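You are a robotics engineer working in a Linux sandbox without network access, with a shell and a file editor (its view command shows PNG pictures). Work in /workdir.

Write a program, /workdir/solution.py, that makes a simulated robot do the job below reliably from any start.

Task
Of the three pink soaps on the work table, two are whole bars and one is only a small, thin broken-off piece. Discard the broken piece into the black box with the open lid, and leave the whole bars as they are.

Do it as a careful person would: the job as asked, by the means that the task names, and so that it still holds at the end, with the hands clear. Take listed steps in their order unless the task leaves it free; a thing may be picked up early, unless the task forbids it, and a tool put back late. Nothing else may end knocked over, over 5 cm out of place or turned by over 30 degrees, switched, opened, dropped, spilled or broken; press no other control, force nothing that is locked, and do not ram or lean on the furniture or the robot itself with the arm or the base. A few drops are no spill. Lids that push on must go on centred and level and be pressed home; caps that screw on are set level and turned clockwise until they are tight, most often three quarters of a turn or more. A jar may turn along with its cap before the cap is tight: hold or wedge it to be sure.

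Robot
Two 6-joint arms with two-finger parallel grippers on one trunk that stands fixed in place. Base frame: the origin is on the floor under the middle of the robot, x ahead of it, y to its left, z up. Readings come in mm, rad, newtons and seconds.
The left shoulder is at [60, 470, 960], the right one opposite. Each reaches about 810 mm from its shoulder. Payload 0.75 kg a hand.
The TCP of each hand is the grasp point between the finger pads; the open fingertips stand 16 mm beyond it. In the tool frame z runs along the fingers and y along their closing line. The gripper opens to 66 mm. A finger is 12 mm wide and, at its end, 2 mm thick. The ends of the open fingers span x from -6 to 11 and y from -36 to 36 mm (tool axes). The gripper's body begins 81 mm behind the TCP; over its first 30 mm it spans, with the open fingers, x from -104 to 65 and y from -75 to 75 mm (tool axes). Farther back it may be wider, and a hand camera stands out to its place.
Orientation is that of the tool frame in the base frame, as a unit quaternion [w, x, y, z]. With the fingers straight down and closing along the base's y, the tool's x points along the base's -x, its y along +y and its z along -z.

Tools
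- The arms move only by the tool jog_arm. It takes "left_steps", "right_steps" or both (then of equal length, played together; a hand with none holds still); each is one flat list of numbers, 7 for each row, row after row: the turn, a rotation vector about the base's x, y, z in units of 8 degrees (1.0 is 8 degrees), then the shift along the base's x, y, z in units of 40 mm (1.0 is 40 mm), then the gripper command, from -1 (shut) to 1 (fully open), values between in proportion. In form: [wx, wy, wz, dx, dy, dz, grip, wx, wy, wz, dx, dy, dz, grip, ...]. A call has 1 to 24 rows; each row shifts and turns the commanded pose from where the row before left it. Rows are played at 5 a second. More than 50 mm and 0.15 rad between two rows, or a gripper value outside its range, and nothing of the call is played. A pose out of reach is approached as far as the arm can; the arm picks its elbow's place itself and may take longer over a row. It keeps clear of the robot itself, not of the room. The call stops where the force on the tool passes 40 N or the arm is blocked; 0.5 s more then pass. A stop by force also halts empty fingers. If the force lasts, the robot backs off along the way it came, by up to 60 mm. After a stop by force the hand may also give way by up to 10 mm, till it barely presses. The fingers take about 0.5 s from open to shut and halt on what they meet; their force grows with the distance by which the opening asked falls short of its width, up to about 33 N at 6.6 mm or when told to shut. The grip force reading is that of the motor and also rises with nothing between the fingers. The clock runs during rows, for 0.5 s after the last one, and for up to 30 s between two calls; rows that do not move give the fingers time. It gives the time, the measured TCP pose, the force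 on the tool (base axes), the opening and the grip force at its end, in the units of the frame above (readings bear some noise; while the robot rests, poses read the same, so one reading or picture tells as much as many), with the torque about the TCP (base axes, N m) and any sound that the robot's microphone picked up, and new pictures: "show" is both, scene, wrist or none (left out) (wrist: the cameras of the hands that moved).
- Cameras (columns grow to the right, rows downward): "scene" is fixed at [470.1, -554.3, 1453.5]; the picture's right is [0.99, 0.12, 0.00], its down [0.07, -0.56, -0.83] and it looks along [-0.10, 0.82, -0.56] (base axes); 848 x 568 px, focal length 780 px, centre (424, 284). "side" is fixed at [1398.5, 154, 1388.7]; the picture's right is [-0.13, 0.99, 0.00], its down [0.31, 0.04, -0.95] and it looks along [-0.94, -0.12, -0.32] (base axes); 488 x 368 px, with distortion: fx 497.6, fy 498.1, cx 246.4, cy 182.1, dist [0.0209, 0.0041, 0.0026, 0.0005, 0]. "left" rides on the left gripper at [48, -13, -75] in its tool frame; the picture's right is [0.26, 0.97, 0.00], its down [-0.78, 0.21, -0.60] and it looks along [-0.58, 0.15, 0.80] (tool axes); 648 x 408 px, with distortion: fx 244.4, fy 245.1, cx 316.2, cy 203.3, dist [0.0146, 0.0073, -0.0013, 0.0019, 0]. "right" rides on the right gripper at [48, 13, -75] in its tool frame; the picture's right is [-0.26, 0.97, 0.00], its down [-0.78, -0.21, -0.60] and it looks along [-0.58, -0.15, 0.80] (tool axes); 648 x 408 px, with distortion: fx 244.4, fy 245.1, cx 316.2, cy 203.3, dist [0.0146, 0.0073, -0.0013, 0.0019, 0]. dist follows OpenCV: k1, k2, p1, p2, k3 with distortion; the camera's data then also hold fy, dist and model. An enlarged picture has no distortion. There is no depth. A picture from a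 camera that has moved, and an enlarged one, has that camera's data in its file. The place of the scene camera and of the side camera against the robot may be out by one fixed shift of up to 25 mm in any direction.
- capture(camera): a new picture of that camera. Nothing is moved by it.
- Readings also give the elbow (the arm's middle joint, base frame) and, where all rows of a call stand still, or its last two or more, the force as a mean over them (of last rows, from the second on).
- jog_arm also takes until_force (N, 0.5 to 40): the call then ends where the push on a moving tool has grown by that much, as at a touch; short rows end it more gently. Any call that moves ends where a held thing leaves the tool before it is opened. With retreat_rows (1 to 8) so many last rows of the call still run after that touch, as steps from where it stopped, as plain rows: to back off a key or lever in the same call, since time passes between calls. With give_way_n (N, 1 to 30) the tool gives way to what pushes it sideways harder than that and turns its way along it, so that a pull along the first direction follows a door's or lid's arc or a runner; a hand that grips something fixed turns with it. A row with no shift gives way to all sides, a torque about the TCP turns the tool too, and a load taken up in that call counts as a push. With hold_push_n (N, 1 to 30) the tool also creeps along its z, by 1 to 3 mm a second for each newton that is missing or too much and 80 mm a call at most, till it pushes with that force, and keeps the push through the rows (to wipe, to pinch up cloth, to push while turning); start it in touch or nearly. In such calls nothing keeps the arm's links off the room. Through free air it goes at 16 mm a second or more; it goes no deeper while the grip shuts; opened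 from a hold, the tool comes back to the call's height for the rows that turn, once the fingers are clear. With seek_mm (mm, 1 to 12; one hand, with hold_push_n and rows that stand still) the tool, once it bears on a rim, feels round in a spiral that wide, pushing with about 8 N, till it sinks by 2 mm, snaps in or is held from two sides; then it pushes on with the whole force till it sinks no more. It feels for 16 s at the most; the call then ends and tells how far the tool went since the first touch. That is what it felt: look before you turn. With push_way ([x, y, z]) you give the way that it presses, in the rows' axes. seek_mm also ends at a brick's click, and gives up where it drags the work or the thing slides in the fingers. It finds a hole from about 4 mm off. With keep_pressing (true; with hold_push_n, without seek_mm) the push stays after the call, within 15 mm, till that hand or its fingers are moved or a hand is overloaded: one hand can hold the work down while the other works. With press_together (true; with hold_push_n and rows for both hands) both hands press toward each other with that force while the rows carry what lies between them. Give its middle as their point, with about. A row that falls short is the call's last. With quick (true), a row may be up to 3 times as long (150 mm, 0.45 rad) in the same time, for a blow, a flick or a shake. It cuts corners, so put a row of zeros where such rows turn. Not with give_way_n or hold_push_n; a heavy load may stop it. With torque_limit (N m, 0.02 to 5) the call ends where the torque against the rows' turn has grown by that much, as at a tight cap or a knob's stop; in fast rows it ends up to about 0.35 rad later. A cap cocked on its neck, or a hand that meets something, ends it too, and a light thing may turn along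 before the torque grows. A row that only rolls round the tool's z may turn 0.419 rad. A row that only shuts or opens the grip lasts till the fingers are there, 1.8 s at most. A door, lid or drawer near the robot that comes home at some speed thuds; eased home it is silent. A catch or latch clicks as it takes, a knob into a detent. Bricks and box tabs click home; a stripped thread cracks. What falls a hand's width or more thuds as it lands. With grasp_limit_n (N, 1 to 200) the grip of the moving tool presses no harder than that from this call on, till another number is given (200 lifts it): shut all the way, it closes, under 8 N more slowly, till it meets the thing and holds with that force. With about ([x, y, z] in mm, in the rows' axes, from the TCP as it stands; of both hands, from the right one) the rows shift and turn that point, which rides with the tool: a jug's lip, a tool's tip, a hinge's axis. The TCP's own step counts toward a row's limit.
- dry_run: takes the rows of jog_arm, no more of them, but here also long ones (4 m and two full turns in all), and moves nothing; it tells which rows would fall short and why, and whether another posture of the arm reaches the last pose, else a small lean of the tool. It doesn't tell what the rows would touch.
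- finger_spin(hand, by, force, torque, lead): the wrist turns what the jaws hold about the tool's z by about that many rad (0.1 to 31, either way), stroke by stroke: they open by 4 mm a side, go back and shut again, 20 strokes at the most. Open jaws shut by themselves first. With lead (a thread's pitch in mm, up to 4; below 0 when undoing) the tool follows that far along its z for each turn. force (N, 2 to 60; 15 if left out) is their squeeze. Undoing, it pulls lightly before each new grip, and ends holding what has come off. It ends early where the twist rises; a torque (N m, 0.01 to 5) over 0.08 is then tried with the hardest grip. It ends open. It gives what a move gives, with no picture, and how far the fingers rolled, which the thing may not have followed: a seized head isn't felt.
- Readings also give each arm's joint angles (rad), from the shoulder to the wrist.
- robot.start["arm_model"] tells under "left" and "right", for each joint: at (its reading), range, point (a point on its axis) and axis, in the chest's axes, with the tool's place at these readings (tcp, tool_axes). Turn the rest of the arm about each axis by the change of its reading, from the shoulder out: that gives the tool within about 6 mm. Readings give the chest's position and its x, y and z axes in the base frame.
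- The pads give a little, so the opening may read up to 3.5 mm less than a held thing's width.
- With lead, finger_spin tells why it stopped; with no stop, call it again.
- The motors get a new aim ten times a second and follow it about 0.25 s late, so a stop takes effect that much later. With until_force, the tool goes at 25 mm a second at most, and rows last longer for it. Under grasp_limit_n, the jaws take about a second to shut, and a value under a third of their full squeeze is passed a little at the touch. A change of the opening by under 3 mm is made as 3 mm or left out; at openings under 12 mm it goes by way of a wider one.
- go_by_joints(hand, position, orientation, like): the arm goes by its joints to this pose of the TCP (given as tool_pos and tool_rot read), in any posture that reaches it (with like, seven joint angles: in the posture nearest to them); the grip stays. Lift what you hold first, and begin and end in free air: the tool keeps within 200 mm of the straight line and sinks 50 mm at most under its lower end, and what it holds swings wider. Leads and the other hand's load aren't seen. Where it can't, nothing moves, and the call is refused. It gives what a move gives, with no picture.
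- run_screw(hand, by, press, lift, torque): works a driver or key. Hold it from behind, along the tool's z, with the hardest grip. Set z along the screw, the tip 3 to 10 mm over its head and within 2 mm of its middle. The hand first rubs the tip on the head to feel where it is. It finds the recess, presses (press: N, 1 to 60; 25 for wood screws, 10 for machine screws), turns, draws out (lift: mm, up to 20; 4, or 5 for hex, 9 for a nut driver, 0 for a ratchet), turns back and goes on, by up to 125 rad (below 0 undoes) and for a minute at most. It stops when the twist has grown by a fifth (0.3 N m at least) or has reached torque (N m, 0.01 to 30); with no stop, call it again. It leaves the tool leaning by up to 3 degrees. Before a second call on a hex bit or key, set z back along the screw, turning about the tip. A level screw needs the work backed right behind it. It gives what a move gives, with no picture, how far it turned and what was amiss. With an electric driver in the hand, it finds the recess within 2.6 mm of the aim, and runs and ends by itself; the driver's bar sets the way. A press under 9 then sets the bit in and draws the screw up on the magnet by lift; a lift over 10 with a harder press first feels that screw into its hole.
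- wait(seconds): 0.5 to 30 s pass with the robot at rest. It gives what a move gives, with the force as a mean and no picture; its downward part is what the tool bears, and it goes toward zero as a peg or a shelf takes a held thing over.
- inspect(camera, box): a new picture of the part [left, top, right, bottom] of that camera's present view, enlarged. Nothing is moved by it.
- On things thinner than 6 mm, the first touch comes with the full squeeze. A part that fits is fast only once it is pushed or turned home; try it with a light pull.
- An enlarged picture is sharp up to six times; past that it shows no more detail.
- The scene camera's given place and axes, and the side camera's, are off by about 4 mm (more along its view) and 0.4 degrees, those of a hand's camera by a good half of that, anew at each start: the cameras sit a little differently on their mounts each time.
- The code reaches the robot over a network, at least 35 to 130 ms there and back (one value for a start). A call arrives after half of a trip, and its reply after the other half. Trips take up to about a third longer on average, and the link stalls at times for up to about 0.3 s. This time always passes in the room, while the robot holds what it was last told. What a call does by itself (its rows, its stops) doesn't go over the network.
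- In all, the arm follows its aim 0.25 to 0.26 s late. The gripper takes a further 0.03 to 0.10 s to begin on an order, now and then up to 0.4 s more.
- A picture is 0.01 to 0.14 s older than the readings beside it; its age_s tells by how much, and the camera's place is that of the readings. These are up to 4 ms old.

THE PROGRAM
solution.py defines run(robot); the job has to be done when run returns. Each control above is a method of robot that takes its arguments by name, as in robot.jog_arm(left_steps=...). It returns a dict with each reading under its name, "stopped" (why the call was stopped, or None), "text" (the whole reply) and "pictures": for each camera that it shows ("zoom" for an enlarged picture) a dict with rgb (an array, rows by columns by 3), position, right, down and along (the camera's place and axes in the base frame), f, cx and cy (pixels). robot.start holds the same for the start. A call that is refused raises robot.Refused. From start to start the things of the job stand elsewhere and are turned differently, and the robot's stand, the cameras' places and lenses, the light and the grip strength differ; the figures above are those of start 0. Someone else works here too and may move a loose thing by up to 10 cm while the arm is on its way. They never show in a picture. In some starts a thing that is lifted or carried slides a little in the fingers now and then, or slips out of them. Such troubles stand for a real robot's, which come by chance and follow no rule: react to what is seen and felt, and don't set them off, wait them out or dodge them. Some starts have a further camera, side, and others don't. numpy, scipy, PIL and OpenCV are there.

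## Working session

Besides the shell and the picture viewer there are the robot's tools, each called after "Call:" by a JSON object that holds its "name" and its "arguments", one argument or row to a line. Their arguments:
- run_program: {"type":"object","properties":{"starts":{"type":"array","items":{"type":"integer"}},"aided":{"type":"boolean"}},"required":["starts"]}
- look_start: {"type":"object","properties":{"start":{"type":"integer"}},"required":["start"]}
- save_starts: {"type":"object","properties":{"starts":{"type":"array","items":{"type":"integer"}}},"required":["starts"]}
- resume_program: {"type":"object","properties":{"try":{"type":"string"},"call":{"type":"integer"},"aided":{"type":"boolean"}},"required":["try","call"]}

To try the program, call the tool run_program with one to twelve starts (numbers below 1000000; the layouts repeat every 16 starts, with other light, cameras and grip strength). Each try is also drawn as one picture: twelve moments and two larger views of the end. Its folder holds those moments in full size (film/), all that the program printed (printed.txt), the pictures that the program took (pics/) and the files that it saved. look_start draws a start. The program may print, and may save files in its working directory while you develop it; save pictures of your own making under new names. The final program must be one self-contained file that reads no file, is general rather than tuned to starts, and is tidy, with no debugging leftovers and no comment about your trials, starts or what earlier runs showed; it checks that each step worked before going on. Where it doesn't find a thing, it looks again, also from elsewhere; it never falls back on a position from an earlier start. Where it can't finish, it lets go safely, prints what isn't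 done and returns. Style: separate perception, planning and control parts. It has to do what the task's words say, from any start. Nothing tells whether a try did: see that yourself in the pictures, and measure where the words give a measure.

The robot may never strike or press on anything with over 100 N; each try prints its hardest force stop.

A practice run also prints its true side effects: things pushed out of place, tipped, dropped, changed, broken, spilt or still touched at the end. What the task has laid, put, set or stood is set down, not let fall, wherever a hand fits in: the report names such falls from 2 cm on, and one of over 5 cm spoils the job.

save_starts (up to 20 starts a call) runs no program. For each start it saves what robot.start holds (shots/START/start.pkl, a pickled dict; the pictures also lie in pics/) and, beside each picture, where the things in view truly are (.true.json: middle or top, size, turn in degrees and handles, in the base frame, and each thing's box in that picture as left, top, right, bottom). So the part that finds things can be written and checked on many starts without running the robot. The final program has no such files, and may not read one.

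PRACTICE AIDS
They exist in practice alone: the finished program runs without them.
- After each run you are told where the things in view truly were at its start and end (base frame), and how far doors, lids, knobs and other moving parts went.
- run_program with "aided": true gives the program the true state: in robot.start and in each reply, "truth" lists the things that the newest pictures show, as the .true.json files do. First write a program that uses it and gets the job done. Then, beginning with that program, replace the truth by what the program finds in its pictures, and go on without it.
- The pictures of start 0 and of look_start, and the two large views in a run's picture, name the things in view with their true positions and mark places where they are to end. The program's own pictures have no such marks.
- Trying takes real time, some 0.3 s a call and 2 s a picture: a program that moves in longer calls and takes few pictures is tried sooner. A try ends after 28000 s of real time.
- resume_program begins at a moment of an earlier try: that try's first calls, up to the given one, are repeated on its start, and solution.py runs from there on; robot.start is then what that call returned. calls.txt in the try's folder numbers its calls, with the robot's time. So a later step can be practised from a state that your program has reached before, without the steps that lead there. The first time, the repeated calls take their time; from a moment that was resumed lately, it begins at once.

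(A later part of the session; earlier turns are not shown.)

View /workdir/dev/m_scene_0.png

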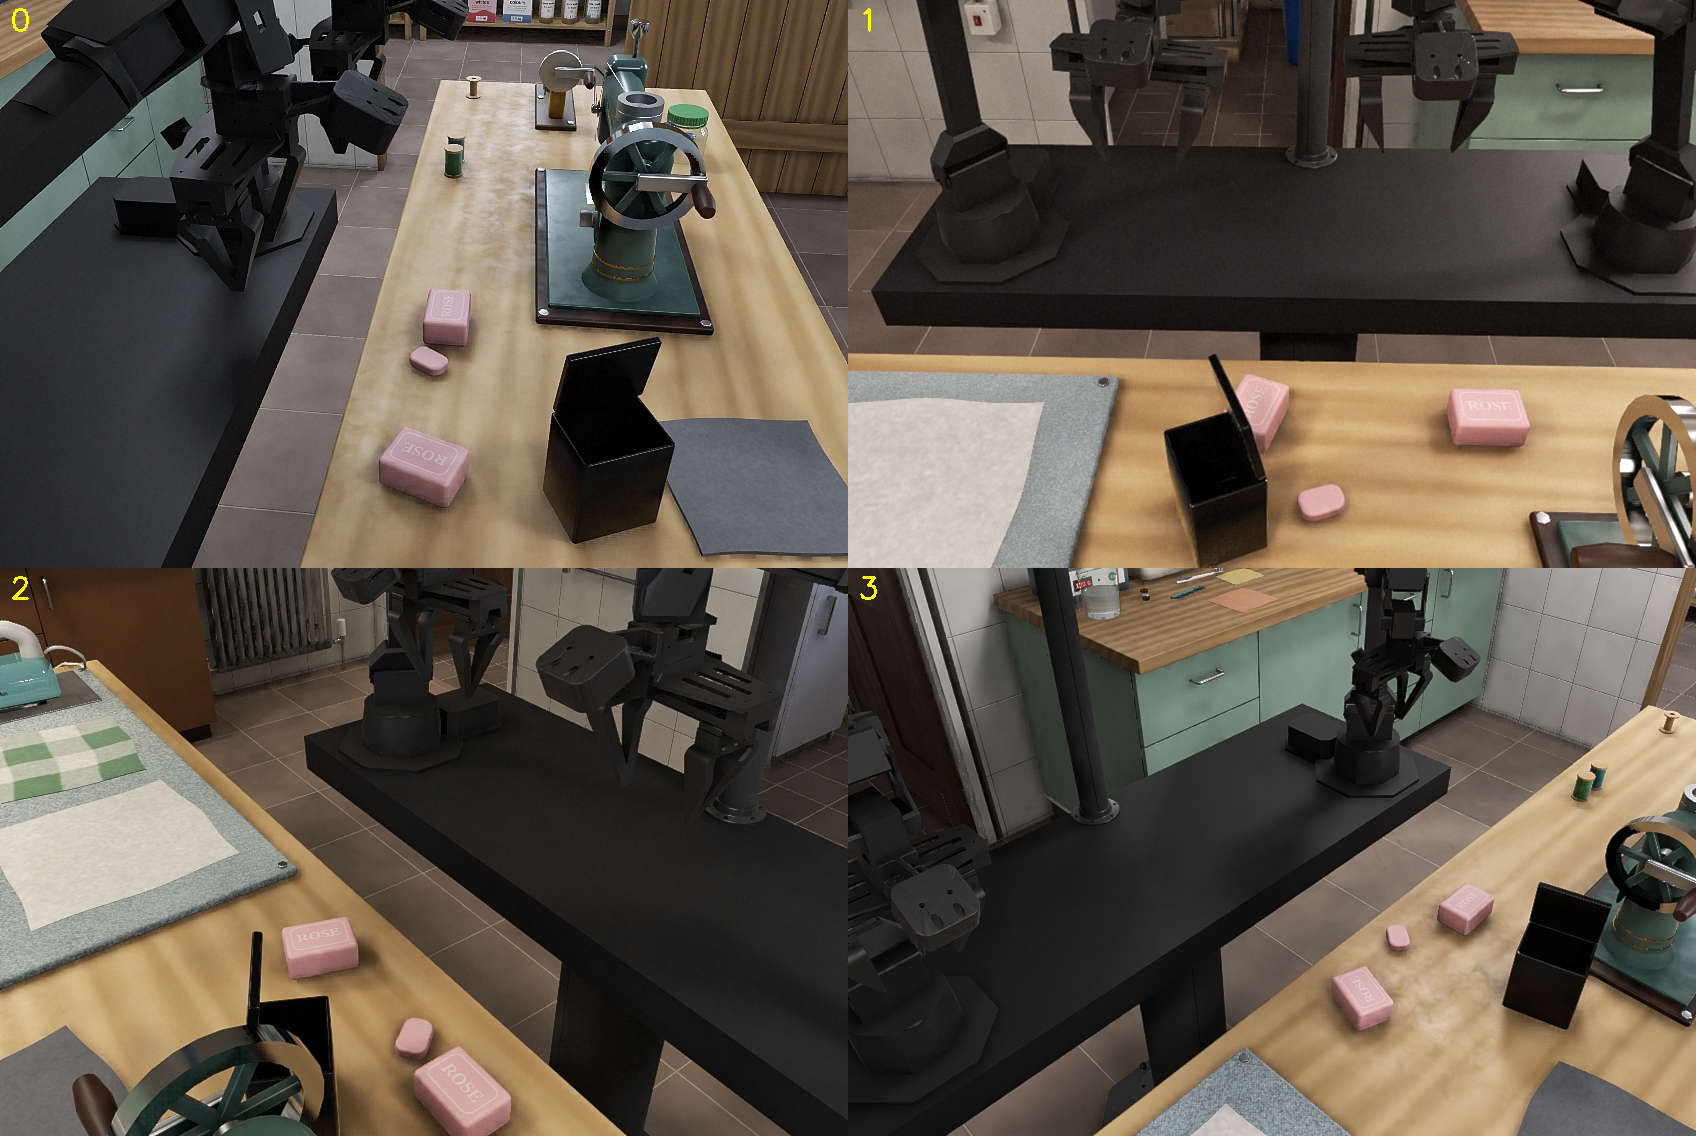

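View /workdir/dev/m_scene_1.png

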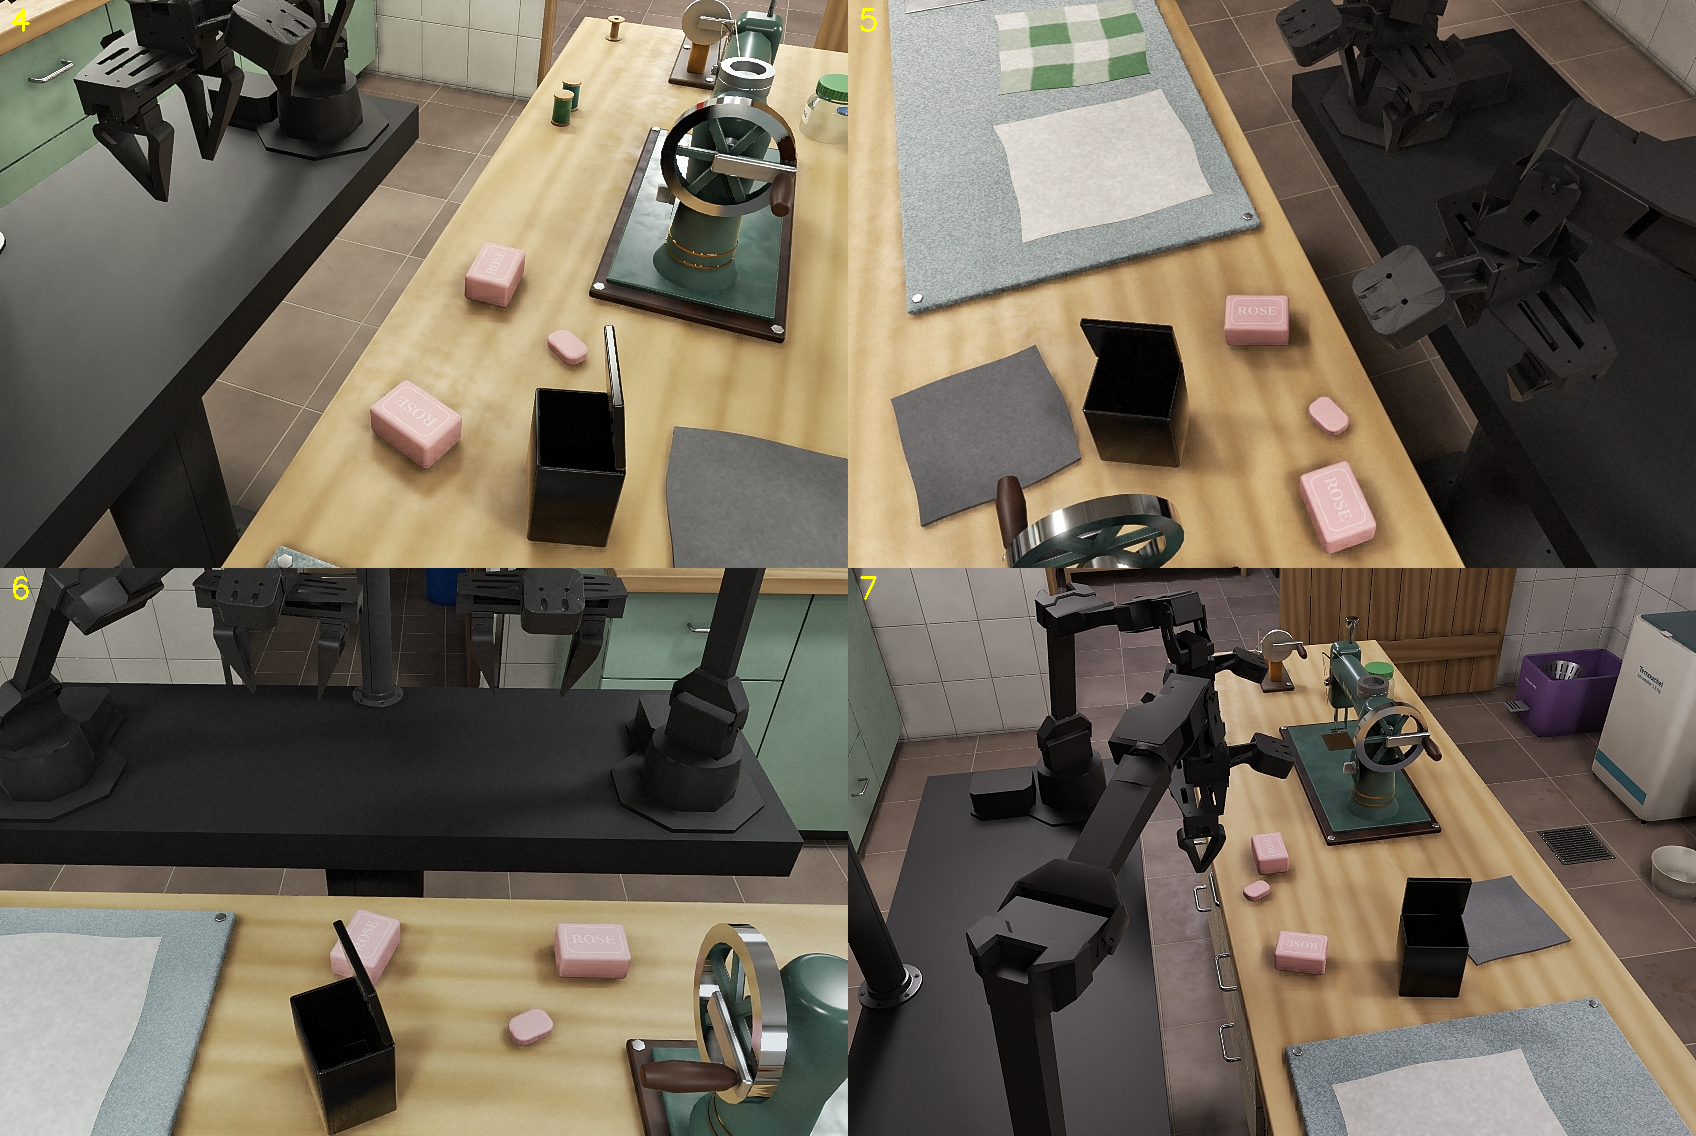

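View /workdir/dev/m_scene_2.png

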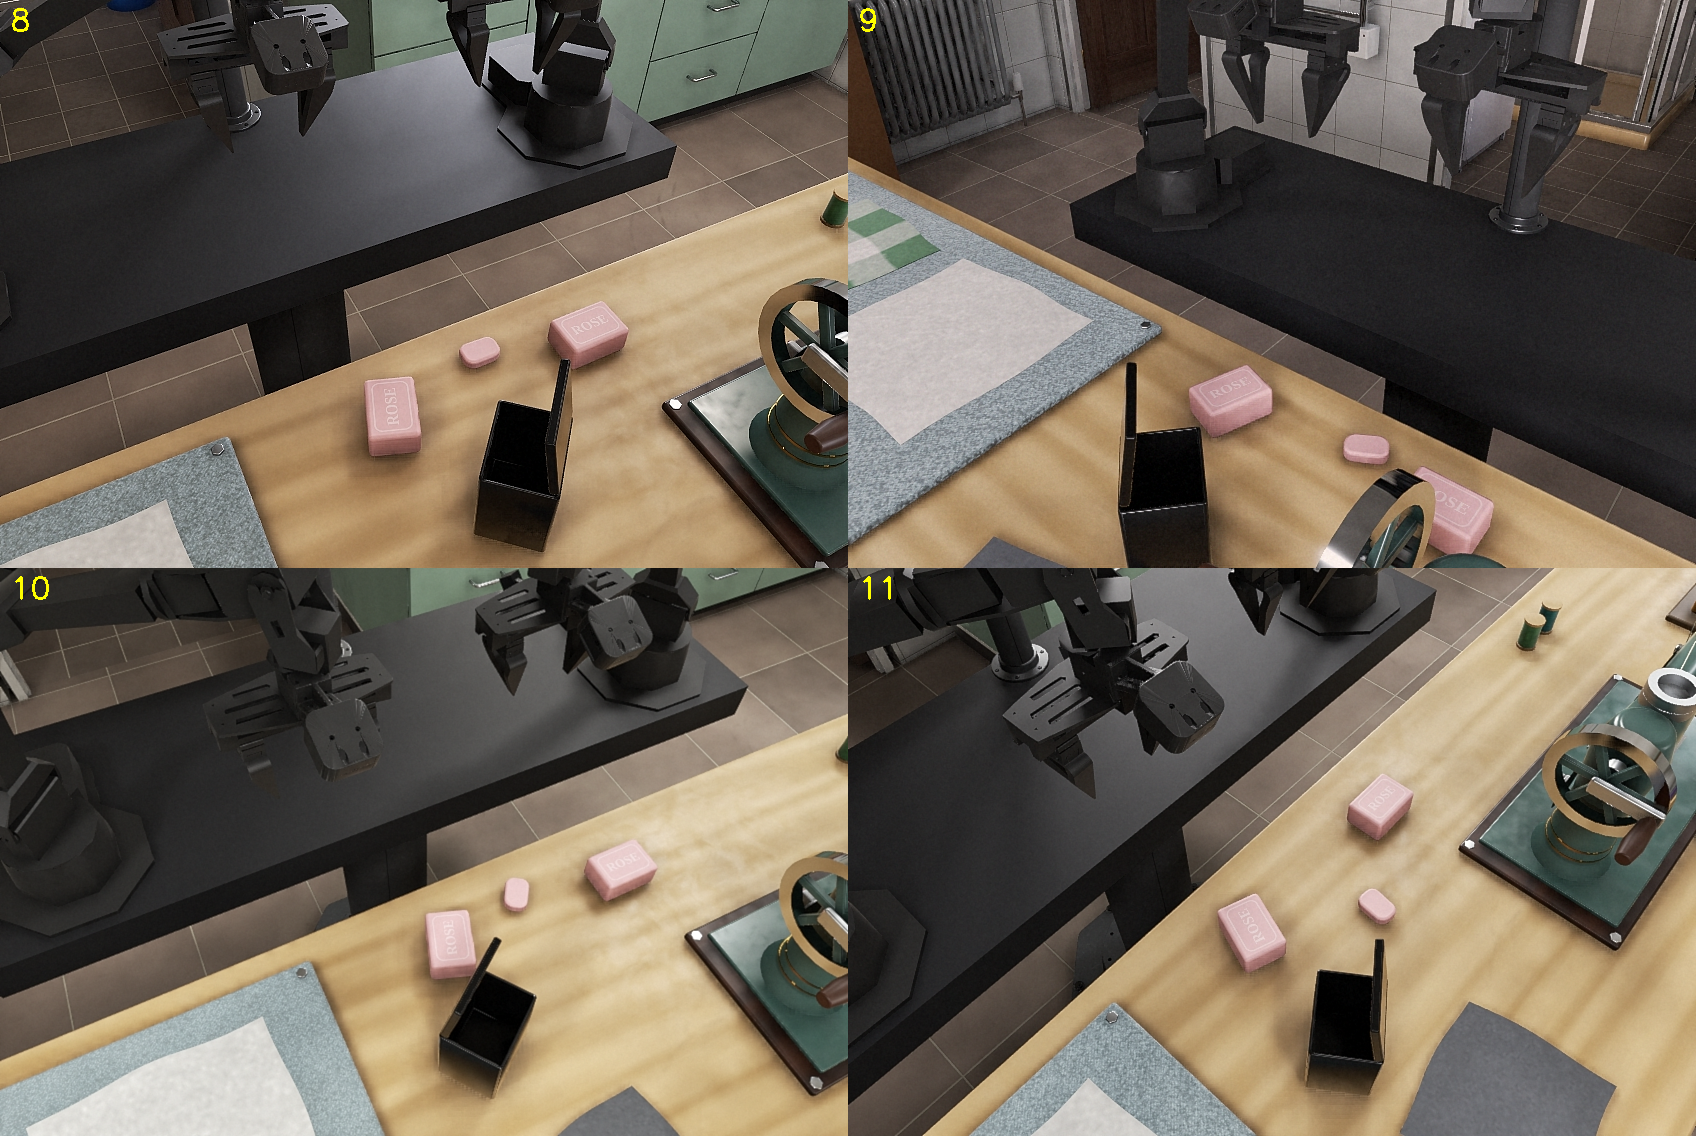

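View /workdir/dev/m_scene_3.png

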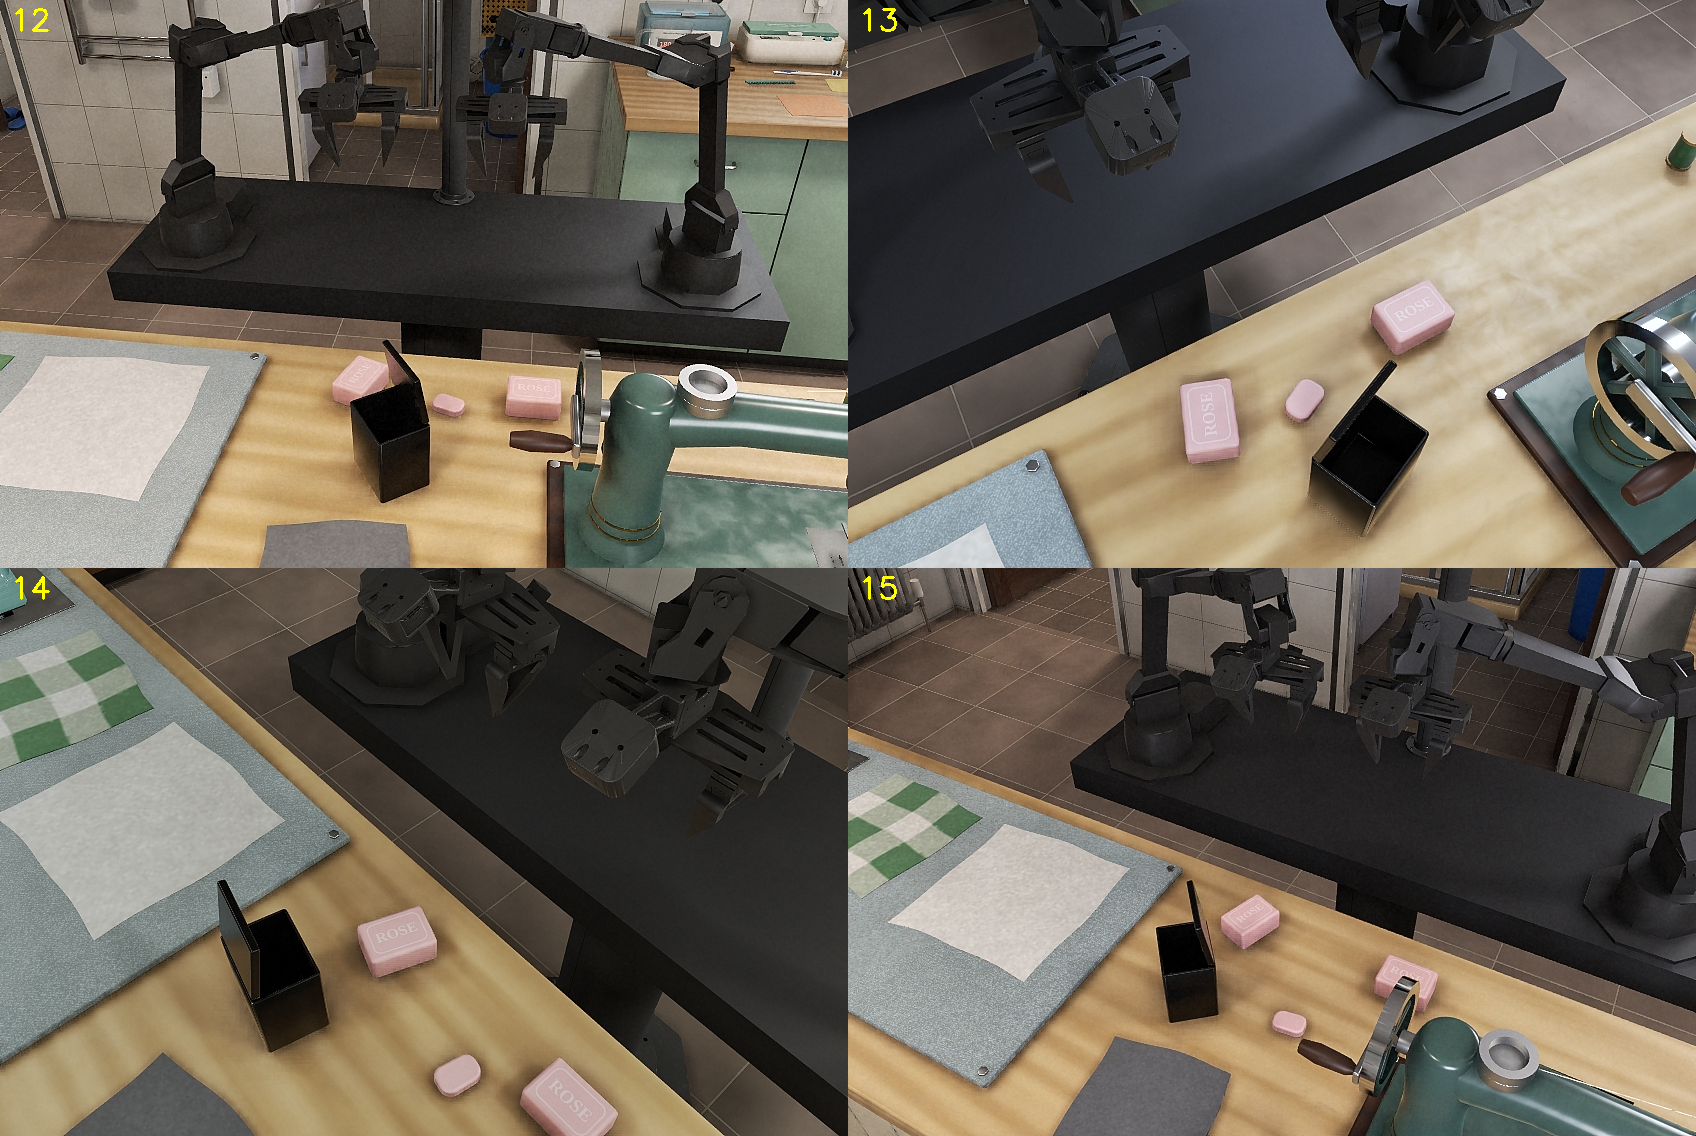

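```bash
cd /workdir; python -c "
import pickle,json,numpy as np
for s in range(16):
    d=pickle.load(open(f'shots/{s}/start.pkl','rb'))
    T={}
    print('---',s,d['left_tool_pos'],d['right_tool_pos'],d['pictures']['scene']['position'],d['pictures']['scene']['f'],d['chest position'])
    seen=set()
    for c in ['scene','left','right','side']:
        for t in json.load(open(f'shots/{s}/pics/000_{c}.true.json'))['things']:
            k=(t['name'],tuple(t['centre']))
            if k in seen: continue
            seen.add(k)
            print('  ',c,t['name'],t['centre'],t.get('size',''),t.get('yaw',''),t.get('foot_top_z',''),t.get('pivot',''),t.get('now',''))
"
```

```text
--- 0 [305.6, 180.2, 1128.0] [281.2, -73.1, 1127.5] [ 470.1 -554.3 1453.5] 780.3 [-0.0, 0.1, 960.0]
   scene soap end [385.0, 154.0, 847.0] [31.0, 46.0, 14.0] -123.0 [840.0, 854.0]  
   scene cotton pad box [570.0, -34.0, 891.0] [88.0, 70.0, 102.0] 24.0 [840.0, 942.0]  
   scene soap bar [400.0, 230.0, 858.0] [76.0, 54.0, 36.0] 90.0 [840.0, 876.0]  
   scene soap bar [400.0, -20.0, 858.0] [76.0, 54.0, 36.0] 160.0 [840.0, 876.0]  
   scene cotton pad box lid [561.0, -13.0, 984.0]    [557.0, -4.0, 951.0] 80.0
   scene sewing machine crank [630.0, 267.0, 1040.0]    [620.0, 280.0, 1040.0] -0.0
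   scene sewing machine stitch length dial [570.0, 335.0, 950.0]    [580.0, 335.0, 950.0] 0.0
--- 1 [277.9, 82.4, 1127.6] [305.1, -179.5, 1128.8] [ 936.3  -26.9 1479.4] 733.7 [-0.0, -0.0, 960.2]
   scene soap end [504.0, 0.0, 847.0] [31.0, 46.0, 14.0] 19.0 [840.0, 854.0]  
   scene cotton pad box [523.0, -99.0, 891.0] [88.0, 70.0, 102.0] 23.0 [840.0, 942.0]  
   scene cotton pad box lid [514.0, -78.0, 984.0]    [510.0, -69.0, 951.0] 80.0
   scene soap bar [400.0, -70.0, 858.0] [76.0, 54.0, 36.0] 160.0 [840.0, 876.0]  
   scene soap bar [400.0, 180.0, 858.0] [76.0, 54.0, 36.0] 90.0 [840.0, 876.0]  
   scene sewing machine crank [630.0, 217.0, 1040.0]    [620.0, 230.0, 1040.0] -0.0
   scene sewing machine stitch length dial [570.0, 285.0, 950.0]    [580.0, 285.0, 950.0] 0.0
   scene linen napkin [519.0, -429.0, 852.0]     
--- 2 [288.7, 206.3, 1129.4] [277.7, -85.8, 1127.7] [ 747.6  533.4 1442.9] 780.3 [0.1, 0.1, 959.8]
   scene soap end [438.0, 92.0, 847.0] [31.0, 46.0, 14.0] 127.0 [840.0, 854.0]  
   scene cotton pad box [571.0, 100.0, 891.0] [88.0, 70.0, 102.0] -118.0 [840.0, 942.0]  
   scene soap bar [450.0, 180.0, 858.0] [76.0, 54.0, 36.0] 90.0 [840.0, 876.0]  
   scene soap bar [450.0, -70.0, 858.0] [76.0, 54.0, 36.0] 160.0 [840.0, 876.0]  
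   scene cotton pad box lid [591.0, 89.0, 984.0]    [600.0, 84.0, 951.0] 80.0
   scene sewing machine stitch length dial [620.0, 285.0, 950.0]    [630.0, 285.0, 950.0] 0.0
   scene sewing machine crank [680.0, 217.0, 1040.0]    [670.0, 230.0, 1040.0] -0.0
--- 3 [285.4, 210.4, 1129.5] [300.6, -469.5, 1158.3] [ 836.3 -575.3 1627.8] 735.5 [0.1, -0.3, 960.1]
   scene soap end [408.0, 116.0, 847.0] [31.0, 46.0, 14.0] 47.0 [840.0, 854.0]  
   scene cotton pad box [618.0, 159.0, 891.0] [88.0, 70.0, 102.0] 15.0 [840.0, 942.0]  
   scene soap bar [450.0, 230.0, 858.0] [76.0, 54.0, 36.0] 90.0 [840.0, 876.0]  
   scene cotton pad box lid [612.0, 181.0, 984.0]    [609.0, 191.0, 951.0] 80.0
   scene soap bar [450.0, -20.0, 858.0] [76.0, 54.0, 36.0] 160.0 [840.0, 876.0]  
   scene sewing machine stitch length dial [620.0, 335.0, 950.0]    [630.0, 335.0, 950.0] 0.0
   scene sewing machine crank [680.0, 267.0, 1040.0]    [670.0, 280.0, 1040.0] -0.0
   scene linen napkin [569.0, -379.0, 852.0]     
--- 4 [275.4, 91.2, 1128.0] [271.0, -103.5, 1128.1] [ 645.1 -544.4 1460.1] 780.3 [0.1, 0.1, 960.0]
   scene soap end [559.0, 101.0, 847.0] [31.0, 46.0, 14.0] 55.0 [840.0, 854.0]  
   scene cotton pad box [605.0, -91.0, 891.0] [88.0, 70.0, 102.0] -74.0 [840.0, 942.0]  
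   scene soap bar [450.0, -70.0, 858.0] [76.0, 54.0, 36.0] 160.0 [840.0, 876.0]  
   scene soap bar [450.0, 180.0, 858.0] [76.0, 54.0, 36.0] 90.0 [840.0, 876.0]  
   scene cotton pad box lid [627.0, -85.0, 984.0]    [637.0, -82.0, 951.0] 80.0
   scene sewing machine crank [680.0, 217.0, 1040.0]    [670.0, 230.0, 1040.0] -0.0
   scene sewing machine stitch length dial [620.0, 285.0, 950.0]    [630.0, 285.0, 950.0] 0.0
--- 5 [313.1, 165.8, 1128.7] [264.2, -119.7, 1128.6] [ 564.4  422.8 1619.5] 780.3 [-0.1, 0.0, 960.1]
   scene soap end [366.0, 25.0, 847.0] [31.0, 46.0, 14.0] 21.0 [840.0, 854.0]  
   scene cotton pad box [562.0, -22.0, 891.0] [88.0, 70.0, 102.0] 155.0 [840.0, 942.0]  
   scene soap bar [400.0, 130.0, 858.0] [76.0, 54.0, 36.0] 90.0 [840.0, 876.0]  
   scene soap bar [400.0, -120.0, 858.0] [76.0, 54.0, 36.0] 160.0 [840.0, 876.0]  
   scene cotton pad box lid [552.0, -43.0, 984.0]    [548.0, -52.0, 951.0] 80.0
   scene sewing machine stitch length dial [570.0, 235.0, 950.0]    [580.0, 235.0, 950.0] 0.0
   scene sewing machine crank [630.0, 167.0, 1040.0]    [620.0, 180.0, 1040.0] -0.0
--- 6 [294.0, 198.6, 1129.0] [285.7, -51.0, 1127.5] [ 956.5  103.2 1498. ] 745.5 [0.1, 0.1, 960.2]
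   scene soap end [496.0, 205.0, 847.0] [31.0, 46.0, 14.0] -152.0 [840.0, 854.0]  
   scene cotton pad box [563.0, 25.0, 891.0] [88.0, 70.0, 102.0] 25.0 [840.0, 942.0]  
   scene soap bar [400.0, 30.0, 858.0] [76.0, 54.0, 36.0] 160.0 [840.0, 876.0]  
   scene soap bar [400.0, 280.0, 858.0] [76.0, 54.0, 36.0] 90.0 [840.0, 876.0]  
   scene cotton pad box lid [553.0, 46.0, 984.0]    [549.0, 55.0, 951.0] 80.0
   scene sewing machine crank [630.0, 317.0, 1040.0]    [620.0, 330.0, 1040.0] -0.0
   scene sewing machine stitch length dial [570.0, 385.0, 950.0]    [580.0, 385.0, 950.0] 0.0
--- 7 [269.9, 107.4, 1128.1] [257.3, -134.5, 1128.4] [ 201.2 -888.4 1723.1] 780.3 [-0.1, 0.1, 960.0]
   scene soap end [362.0, 97.0, 847.0] [31.0, 46.0, 14.0] -62.0 [840.0, 854.0]  
   scene cotton pad box [573.0, -144.0, 891.0] [88.0, 70.0, 102.0] -13.0 [840.0, 942.0]  
   scene soap bar [400.0, 180.0, 858.0] [76.0, 54.0, 36.0] 90.0 [840.0, 876.0]  
   scene soap bar [400.0, -70.0, 858.0] [76.0, 54.0, 36.0] 160.0 [840.0, 876.0]  
   scene cotton pad box lid [578.0, -122.0, 984.0]    [580.0, -112.0, 951.0] 80.0
   scene sewing machine crank [630.0, 217.0, 1040.0]    [620.0, 230.0, 1040.0] -0.0
   scene sewing machine stitch length dial [570.0, 285.0, 950.0]    [580.0, 285.0, 950.0] 0.0
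--- 8 [292.2, 201.1, 1128.8] [284.5, -58.0, 1127.1] [ 866.9 -195.2 1522.4] 734.6 [0.1, 0.1, 960.1]
   scene soap end [410.0, 110.0, 847.0] [31.0, 46.0, 14.0] -2.0 [840.0, 854.0]  
   scene cotton pad box [586.0, 51.0, 891.0] [88.0, 70.0, 102.0] -42.0 [840.0, 942.0]  
   scene soap bar [450.0, 230.0, 858.0] [76.0, 54.0, 36.0] 90.0 [840.0, 876.0]  
   scene soap bar [450.0, -20.0, 858.0] [76.0, 54.0, 36.0] 160.0 [840.0, 876.0]  
   scene cotton pad box lid [601.0, 68.0, 984.0]    [608.0, 75.0, 951.0] 80.0
   scene sewing machine stitch length dial [620.0, 335.0, 950.0]    [630.0, 335.0, 950.0] 0.0
   scene sewing machine crank [680.0, 267.0, 1040.0]    [670.0, 280.0, 1040.0] -0.0
--- 9 [263.3, 123.3, 1128.3] [268.8, -109.5, 1127.9] [ 865.7  354.3 1441.8] 780.3 [0.2, -0.0, 960.1]
   scene soap end [364.0, 78.0, 847.0] [31.0, 46.0, 14.0] -151.0 [840.0, 854.0]  
   scene cotton pad box [567.0, 0.0, 891.0] [88.0, 70.0, 102.0] -134.0 [840.0, 942.0]  
   scene soap bar [400.0, -70.0, 858.0] [76.0, 54.0, 36.0] 160.0 [840.0, 876.0]  
   scene soap bar [400.0, 180.0, 858.0] [76.0, 54.0, 36.0] 90.0 [840.0, 876.0]  
   scene cotton pad box lid [583.0, -16.0, 984.0]    [591.0, -23.0, 951.0] 80.0
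   scene sewing machine crank [630.0, 217.0, 1040.0]    [620.0, 230.0, 1040.0] -0.0
   scene sewing machine stitch length dial [570.0, 285.0, 950.0]    [580.0, 285.0, 950.0] 0.0
--- 10 [279.2, 80.6, 1127.6] [308.3, -174.4, 1129.2] [ 743.3 -263.4 1603.6] 683.9 [0.0, -0.0, 960.0]
   scene soap end [368.0, 43.0, 847.0] [31.0, 46.0, 14.0] -125.0 [840.0, 854.0]  
   scene cotton pad box [528.0, -94.0, 891.0] [88.0, 70.0, 102.0] 125.0 [840.0, 942.0]  
   scene cotton pad box lid [509.0, -107.0, 984.0]    [501.0, -113.0, 951.0] 80.0
   scene soap bar [400.0, -70.0, 858.0] [76.0, 54.0, 36.0] 160.0 [840.0, 876.0]  
   scene soap bar [400.0, 180.0, 858.0] [76.0, 54.0, 36.0] 90.0 [840.0, 876.0]  
   scene sewing machine crank [630.0, 217.0, 1040.0]    [620.0, 230.0, 1040.0] -0.0
   scene sewing machine stitch length dial [570.0, 285.0, 950.0]    [580.0, 285.0, 950.0] 0.0
   scene linen napkin [519.0, -429.0, 852.0]     
--- 11 [277.9, 83.1, 1127.6] [305.4, -179.5, 1129.3] [ 682.8 -405.  1604.8] 701.0 [0.0, 0.0, 960.1]
   scene soap end [485.0, 11.0, 847.0] [31.0, 46.0, 14.0] -97.0 [840.0, 854.0]  
   scene cotton pad box [561.0, -155.0, 891.0] [88.0, 70.0, 102.0] -56.0 [840.0, 942.0]  
   scene soap bar [400.0, -120.0, 858.0] [76.0, 54.0, 36.0] 160.0 [840.0, 876.0]  
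   scene soap bar [400.0, 130.0, 858.0] [76.0, 54.0, 36.0] 90.0 [840.0, 876.0]  
   scene cotton pad box lid [580.0, -142.0, 984.0]    [588.0, -137.0, 951.0] 80.0
   scene sewing machine crank [630.0, 167.0, 1040.0]    [620.0, 180.0, 1040.0] -0.0
   scene sewing machine stitch length dial [570.0, 235.0, 950.0]    [580.0, 235.0, 950.0] 0.0
--- 12 [265.4, 118.2, 1128.2] [271.2, -103.3, 1128.1] [1310.3  135.7 1614.7] 780.3 [0.0, -0.0, 960.1]
   scene soap end [470.0, 61.0, 847.0] [31.0, 46.0, 14.0] -19.0 [840.0, 854.0]  
   scene cotton pad box [599.0, 0.0, 891.0] [88.0, 70.0, 102.0] 35.0 [840.0, 942.0]  
   scene soap bar [450.0, 180.0, 858.0] [76.0, 54.0, 36.0] 90.0 [840.0, 876.0]  
   scene soap bar [450.0, -70.0, 858.0] [76.0, 54.0, 36.0] 160.0 [840.0, 876.0]  
   scene cotton pad box lid [586.0, 19.0, 984.0]    [580.0, 27.0, 951.0] 80.0
   scene sewing machine stitch length dial [620.0, 285.0, 950.0]    [630.0, 285.0, 950.0] 0.0
   scene sewing machine crank [680.0, 217.0, 1040.0]    [670.0, 230.0, 1040.0] -0.0
--- 13 [306.5, 178.4, 1161.7] [277.5, -85.8, 1127.7] [ 702.3 -170.1 1620.1] 771.2 [0.1, -0.1, 960.1]
   scene soap end [424.0, 28.0, 847.0] [31.0, 46.0, 14.0] -154.0 [840.0, 854.0]  
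   scene cotton pad box [525.0, 34.0, 891.0] [88.0, 70.0, 102.0] 112.0 [840.0, 942.0]  
   scene cotton pad box lid [504.0, 25.0, 984.0]    [494.0, 22.0, 951.0] 80.0
   scene soap bar [400.0, -70.0, 858.0] [76.0, 54.0, 36.0] 160.0 [840.0, 876.0]  
   scene soap bar [400.0, 180.0, 858.0] [76.0, 54.0, 36.0] 90.0 [840.0, 876.0]  
   scene sewing machine crank [630.0, 217.0, 1040.0]    [620.0, 230.0, 1040.0] -0.0
   scene sewing machine stitch length dial [570.0, 285.0, 950.0]    [580.0, 285.0, 950.0] 0.0
--- 14 [270.0, 106.1, 1128.5] [271.3, -103.3, 1128.3] [ 681.3  305.5 1596.9] 780.3 [0.0, 0.0, 960.0]
   scene soap end [452.0, 84.0, 847.0] [31.0, 46.0, 14.0] 79.0 [840.0, 854.0]  
   scene cotton pad box [535.0, -97.0, 891.0] [88.0, 70.0, 102.0] -103.0 [840.0, 942.0]  
   scene soap bar [400.0, -70.0, 858.0] [76.0, 54.0, 36.0] 160.0 [840.0, 876.0]  
   scene soap bar [400.0, 180.0, 858.0] [76.0, 54.0, 36.0] 90.0 [840.0, 876.0]  
   scene cotton pad box lid [557.0, -102.0, 984.0]    [567.0, -104.0, 951.0] 80.0
   scene sewing machine crank [630.0, 217.0, 1040.0]    [620.0, 230.0, 1040.0] -0.0
   scene sewing machine stitch length dial [570.0, 285.0, 950.0]    [580.0, 285.0, 950.0] 0.0
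--- 15 [273.7, 97.4, 1127.3] [272.1, -101.4, 1128.3] [1104.7  337.  1744.3] 780.3 [0.2, 0.2, 959.7]
   scene soap end [531.0, 64.0, 847.0] [31.0, 46.0, 14.0] -172.0 [840.0, 854.0]  
   scene cotton pad box [549.0, -84.0, 891.0] [88.0, 70.0, 102.0] 40.0 [840.0, 942.0]  
   scene cotton pad box lid [534.0, -67.0, 984.0]    [528.0, -59.0, 951.0] 80.0
   scene soap bar [400.0, -70.0, 858.0] [76.0, 54.0, 36.0] 160.0 [840.0, 876.0]  
   scene soap bar [400.0, 180.0, 858.0] [76.0, 54.0, 36.0] 90.0 [840.0, 876.0]  
   scene sewing machine crank [630.0, 217.0, 1040.0]    [620.0, 230.0, 1040.0] -0.0
   scene sewing machine stitch length dial [570.0, 285.0, 950.0]    [580.0, 285.0, 950.0] 0.0
```

View /workdir/dev/m_left_0.png

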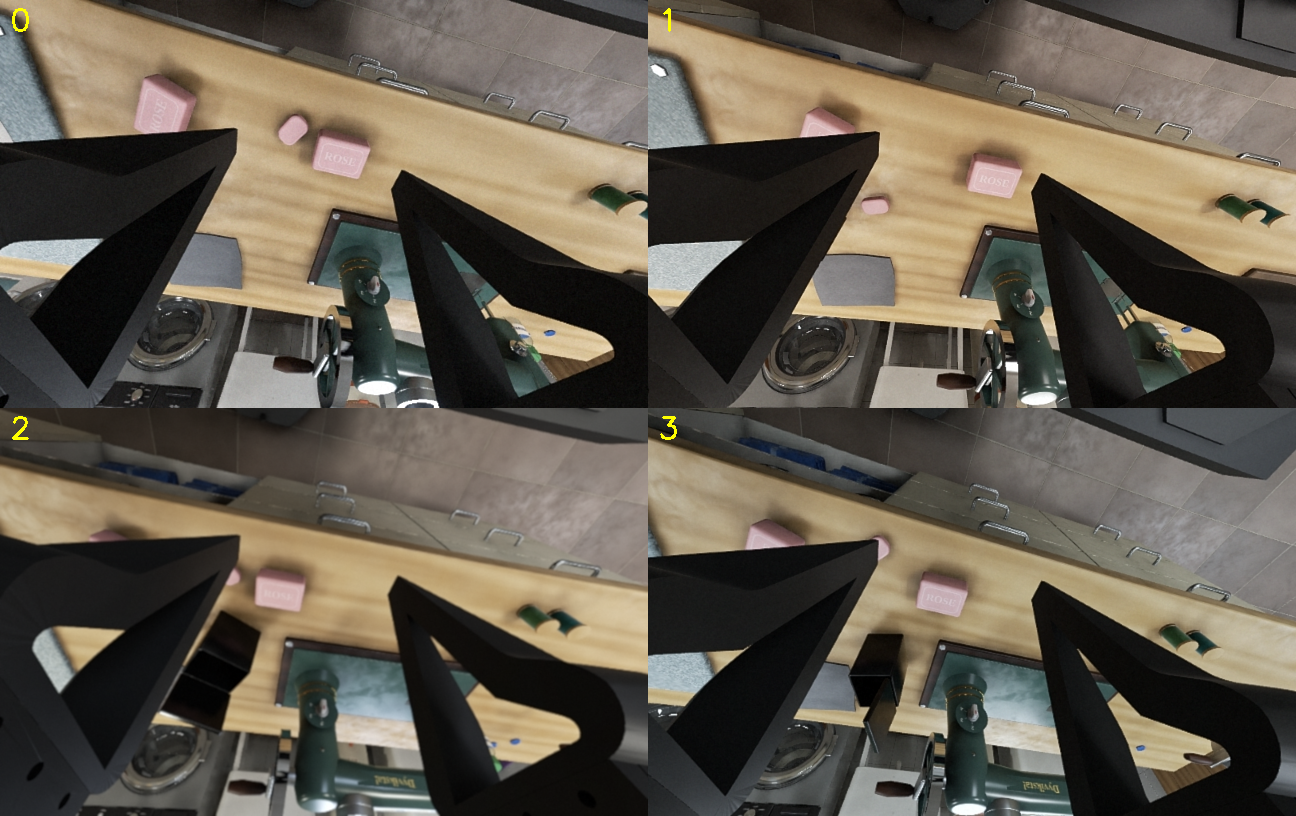

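View /workdir/dev/m_right_1.png

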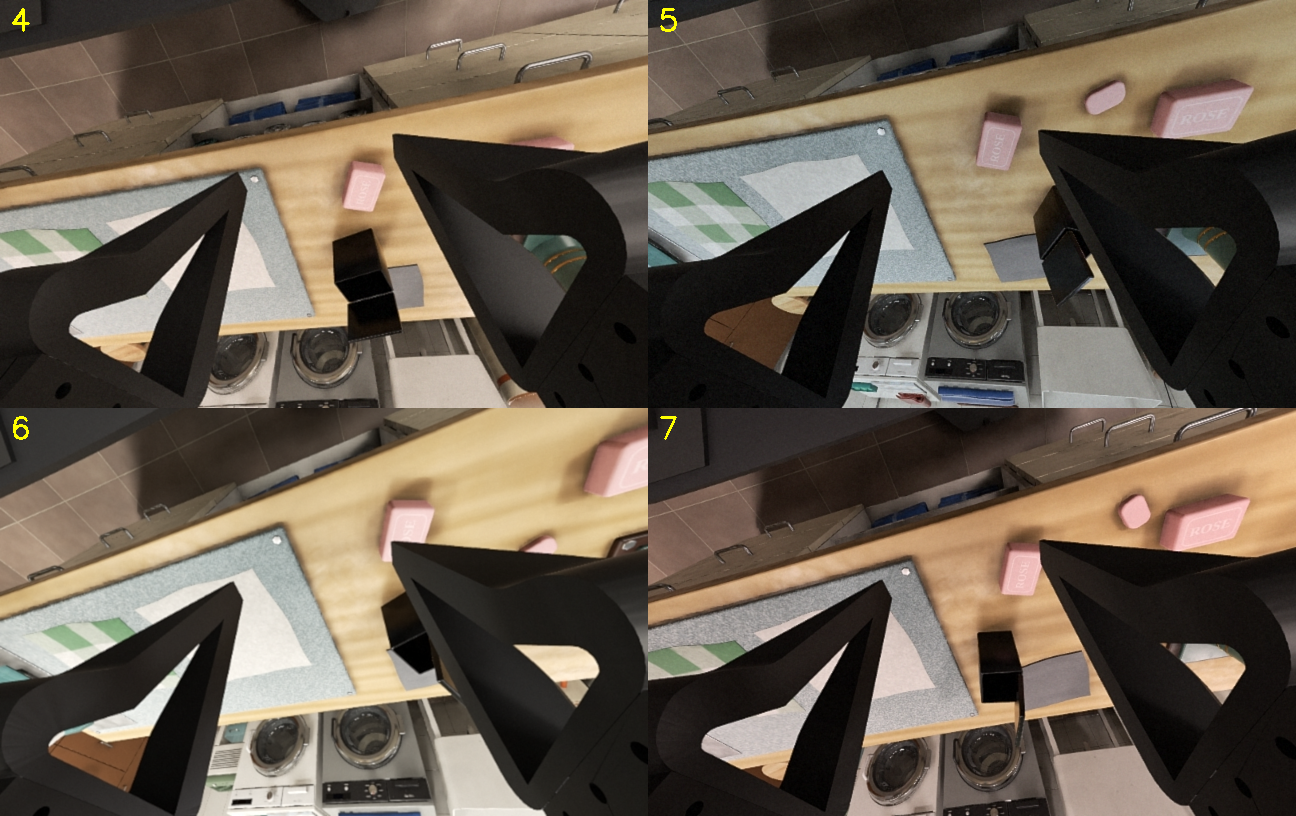

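View /workdir/dev/m_side_2.png

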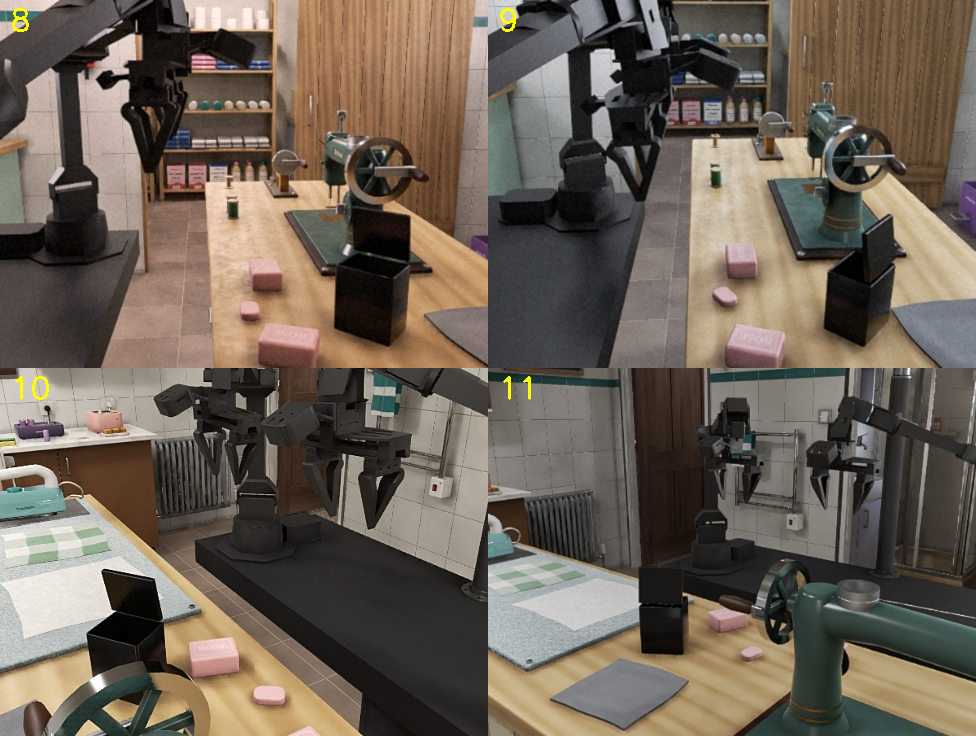

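```bash
cd /workdir; cat > dev/common.py <<'EOF'
import pickle, json, numpy as np, cv2
from scipy.spatial.transform import Rotation as Rot
def load(s):
    d=pickle.load(open(f'/workdir/shots/{s}/start.pkl','rb'))
    T=[];seen=set()
    for c in d['pictures']:
        for t in json.load(open(f'/workdir/shots/{s}/pics/000_{c}.true.json'))['things']:
            k=(t['name'],tuple(t['centre']))
            if k in seen: continue
            seen.add(k);T.append(t)
    return d,T
def proj(p,X):
    R=np.array([p['right'],p['down'],p['along']])
    c=(np.atleast_2d(X)-p['position'])@R.T
    x=c[:,0]/c[:,2];y=c[:,1]/c[:,2]
    if 'dist' in p:
        k1,k2,p1,p2,k3=p['dist'];r2=x*x+y*y;g=1+k1*r2+k2*r2*r2+k3*r2**3
        x,y=x*g+2*p1*x*y+p2*(r2+2*x*x),y*g+p1*(r2+2*y*y)+2*p2*x*y
    return np.c_[p['f']*x+p['cx'],p.get('fy',p['f'])*y+p['cy']]
def corners(t):
    s=np.array(t['size'])/2
    P=np.array([[a,b,c] for a in(-1,1) for b in(-1,1) for c in(-1,1)])*s
    return P@Rot.from_euler('z',t['yaw'],degrees=True).as_matrix().T+t['centre']
E=[(i,j) for i in range(8) for j in range(i) if bin(i^j).count('1')==1]
def drawbox(im,p,C,col=(0,255,0),k=1,off=(0,0)):
    u=(proj(p,C)-off+0.5)*k-0.5
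    for i,j in E: cv2.line(im,tuple(np.round(u[i]*16).astype(int)),tuple(np.round(u[j]*16).astype(int)),col,1,cv2.LINE_AA,4)
EOF
cat > solution.py <<'EOF'
import numpy as np, pickle
from scipy.spatial.transform import Rotation as Rot
LOG=[]
def show(tag,r,h='left'):
    print(tag, r['time_s'], r[h+'_tool_pos'], r[h+'_tool_rot'], r[h+'_force'], r[h+'_gripper_width'], r[h+'_grip_force'], r['stopped'])
    LOG.append((tag,r))
def run(robot):
    s=robot.start
    print([k for k in s], [a for a in dir(robot) if not a.startswith('_')])
    print(s.get('truth'))
    r=robot.inspect(camera='scene',box=[520,320,720,560]); LOG.append(('zoombox',r)); print(r['text']); print({k:v for k,v in r['pictures']['zoom'].items() if k!='rgb'}, r['pictures']['zoom']['rgb'].shape)
    r=robot.inspect(camera='scene',box=[380,280,520,390]); LOG.append(('zoomsoap',r))
    r=robot.inspect(camera='scene',box=[130,40,430,300]); LOG.append(('zoomhand',r))
    r=robot.jog_arm(left_steps=[0,0,0,0,0,0,1]*2,show='none'); show('zero',r); print(r['text']); print(list(r))
    r=robot.jog_arm(left_steps=[0,0,0,0,0,0,1]*2,show='none'); show('zero',r)
    r=robot.jog_arm(left_steps=[0,0,0,1,0,0,1]*2,show='wrist'); show('x+80',r)
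    r=robot.jog_arm(left_steps=[0,0,0,0,0,0,1]*2,show='none'); show('zero',r)
    r=robot.jog_arm(left_steps=[0,0,0,0,0,0,1]*2,show='none'); show('zero',r)
    r=robot.jog_arm(left_steps=[0,0,0,0,0,-1,1]*3,show='wrist'); show('z-120',r)
    r=robot.jog_arm(left_steps=[0,0,0,0,0,0,1]*2,show='none'); show('zero',r)
    for i in range(4):
        r=robot.jog_arm(left_steps=[0,0,0,0,0.05,0,1],show='none'); show('y+2',r)
    for i in range(4):
        r=robot.jog_arm(left_steps=[0,0,0,0,-0.05,0,1],show='none'); show('y-2',r)
    for i in range(4):
        r=robot.jog_arm(left_steps=[0,0,0,0,0,0.05,1],show='none'); show('z+2',r)
    for i in range(4):
        r=robot.jog_arm(left_steps=[0,0,0,0,0,-0.05,1],show='none'); show('z-2',r)
    r=robot.dry_run(left_steps=[0,0,0,5,0,0,1,0,0,0,15,0,0,1]); print(r)
    r=robot.dry_run(left_steps=[0,0,22,0,0,0,1]); print(r)
    r=robot.jog_arm(left_steps=[0,0,0,0,0,0,0]*3,show='wrist'); show('half',r)
    r=robot.jog_arm(left_steps=[0,0,0,0,0,0,-1]*3,show='wrist'); show('shut',r)
    r=robot.wait(seconds=1); show('wait',r)
    pickle.dump(LOG,open('log.pkl','wb'))
EOF
```

```text
(no output)
```

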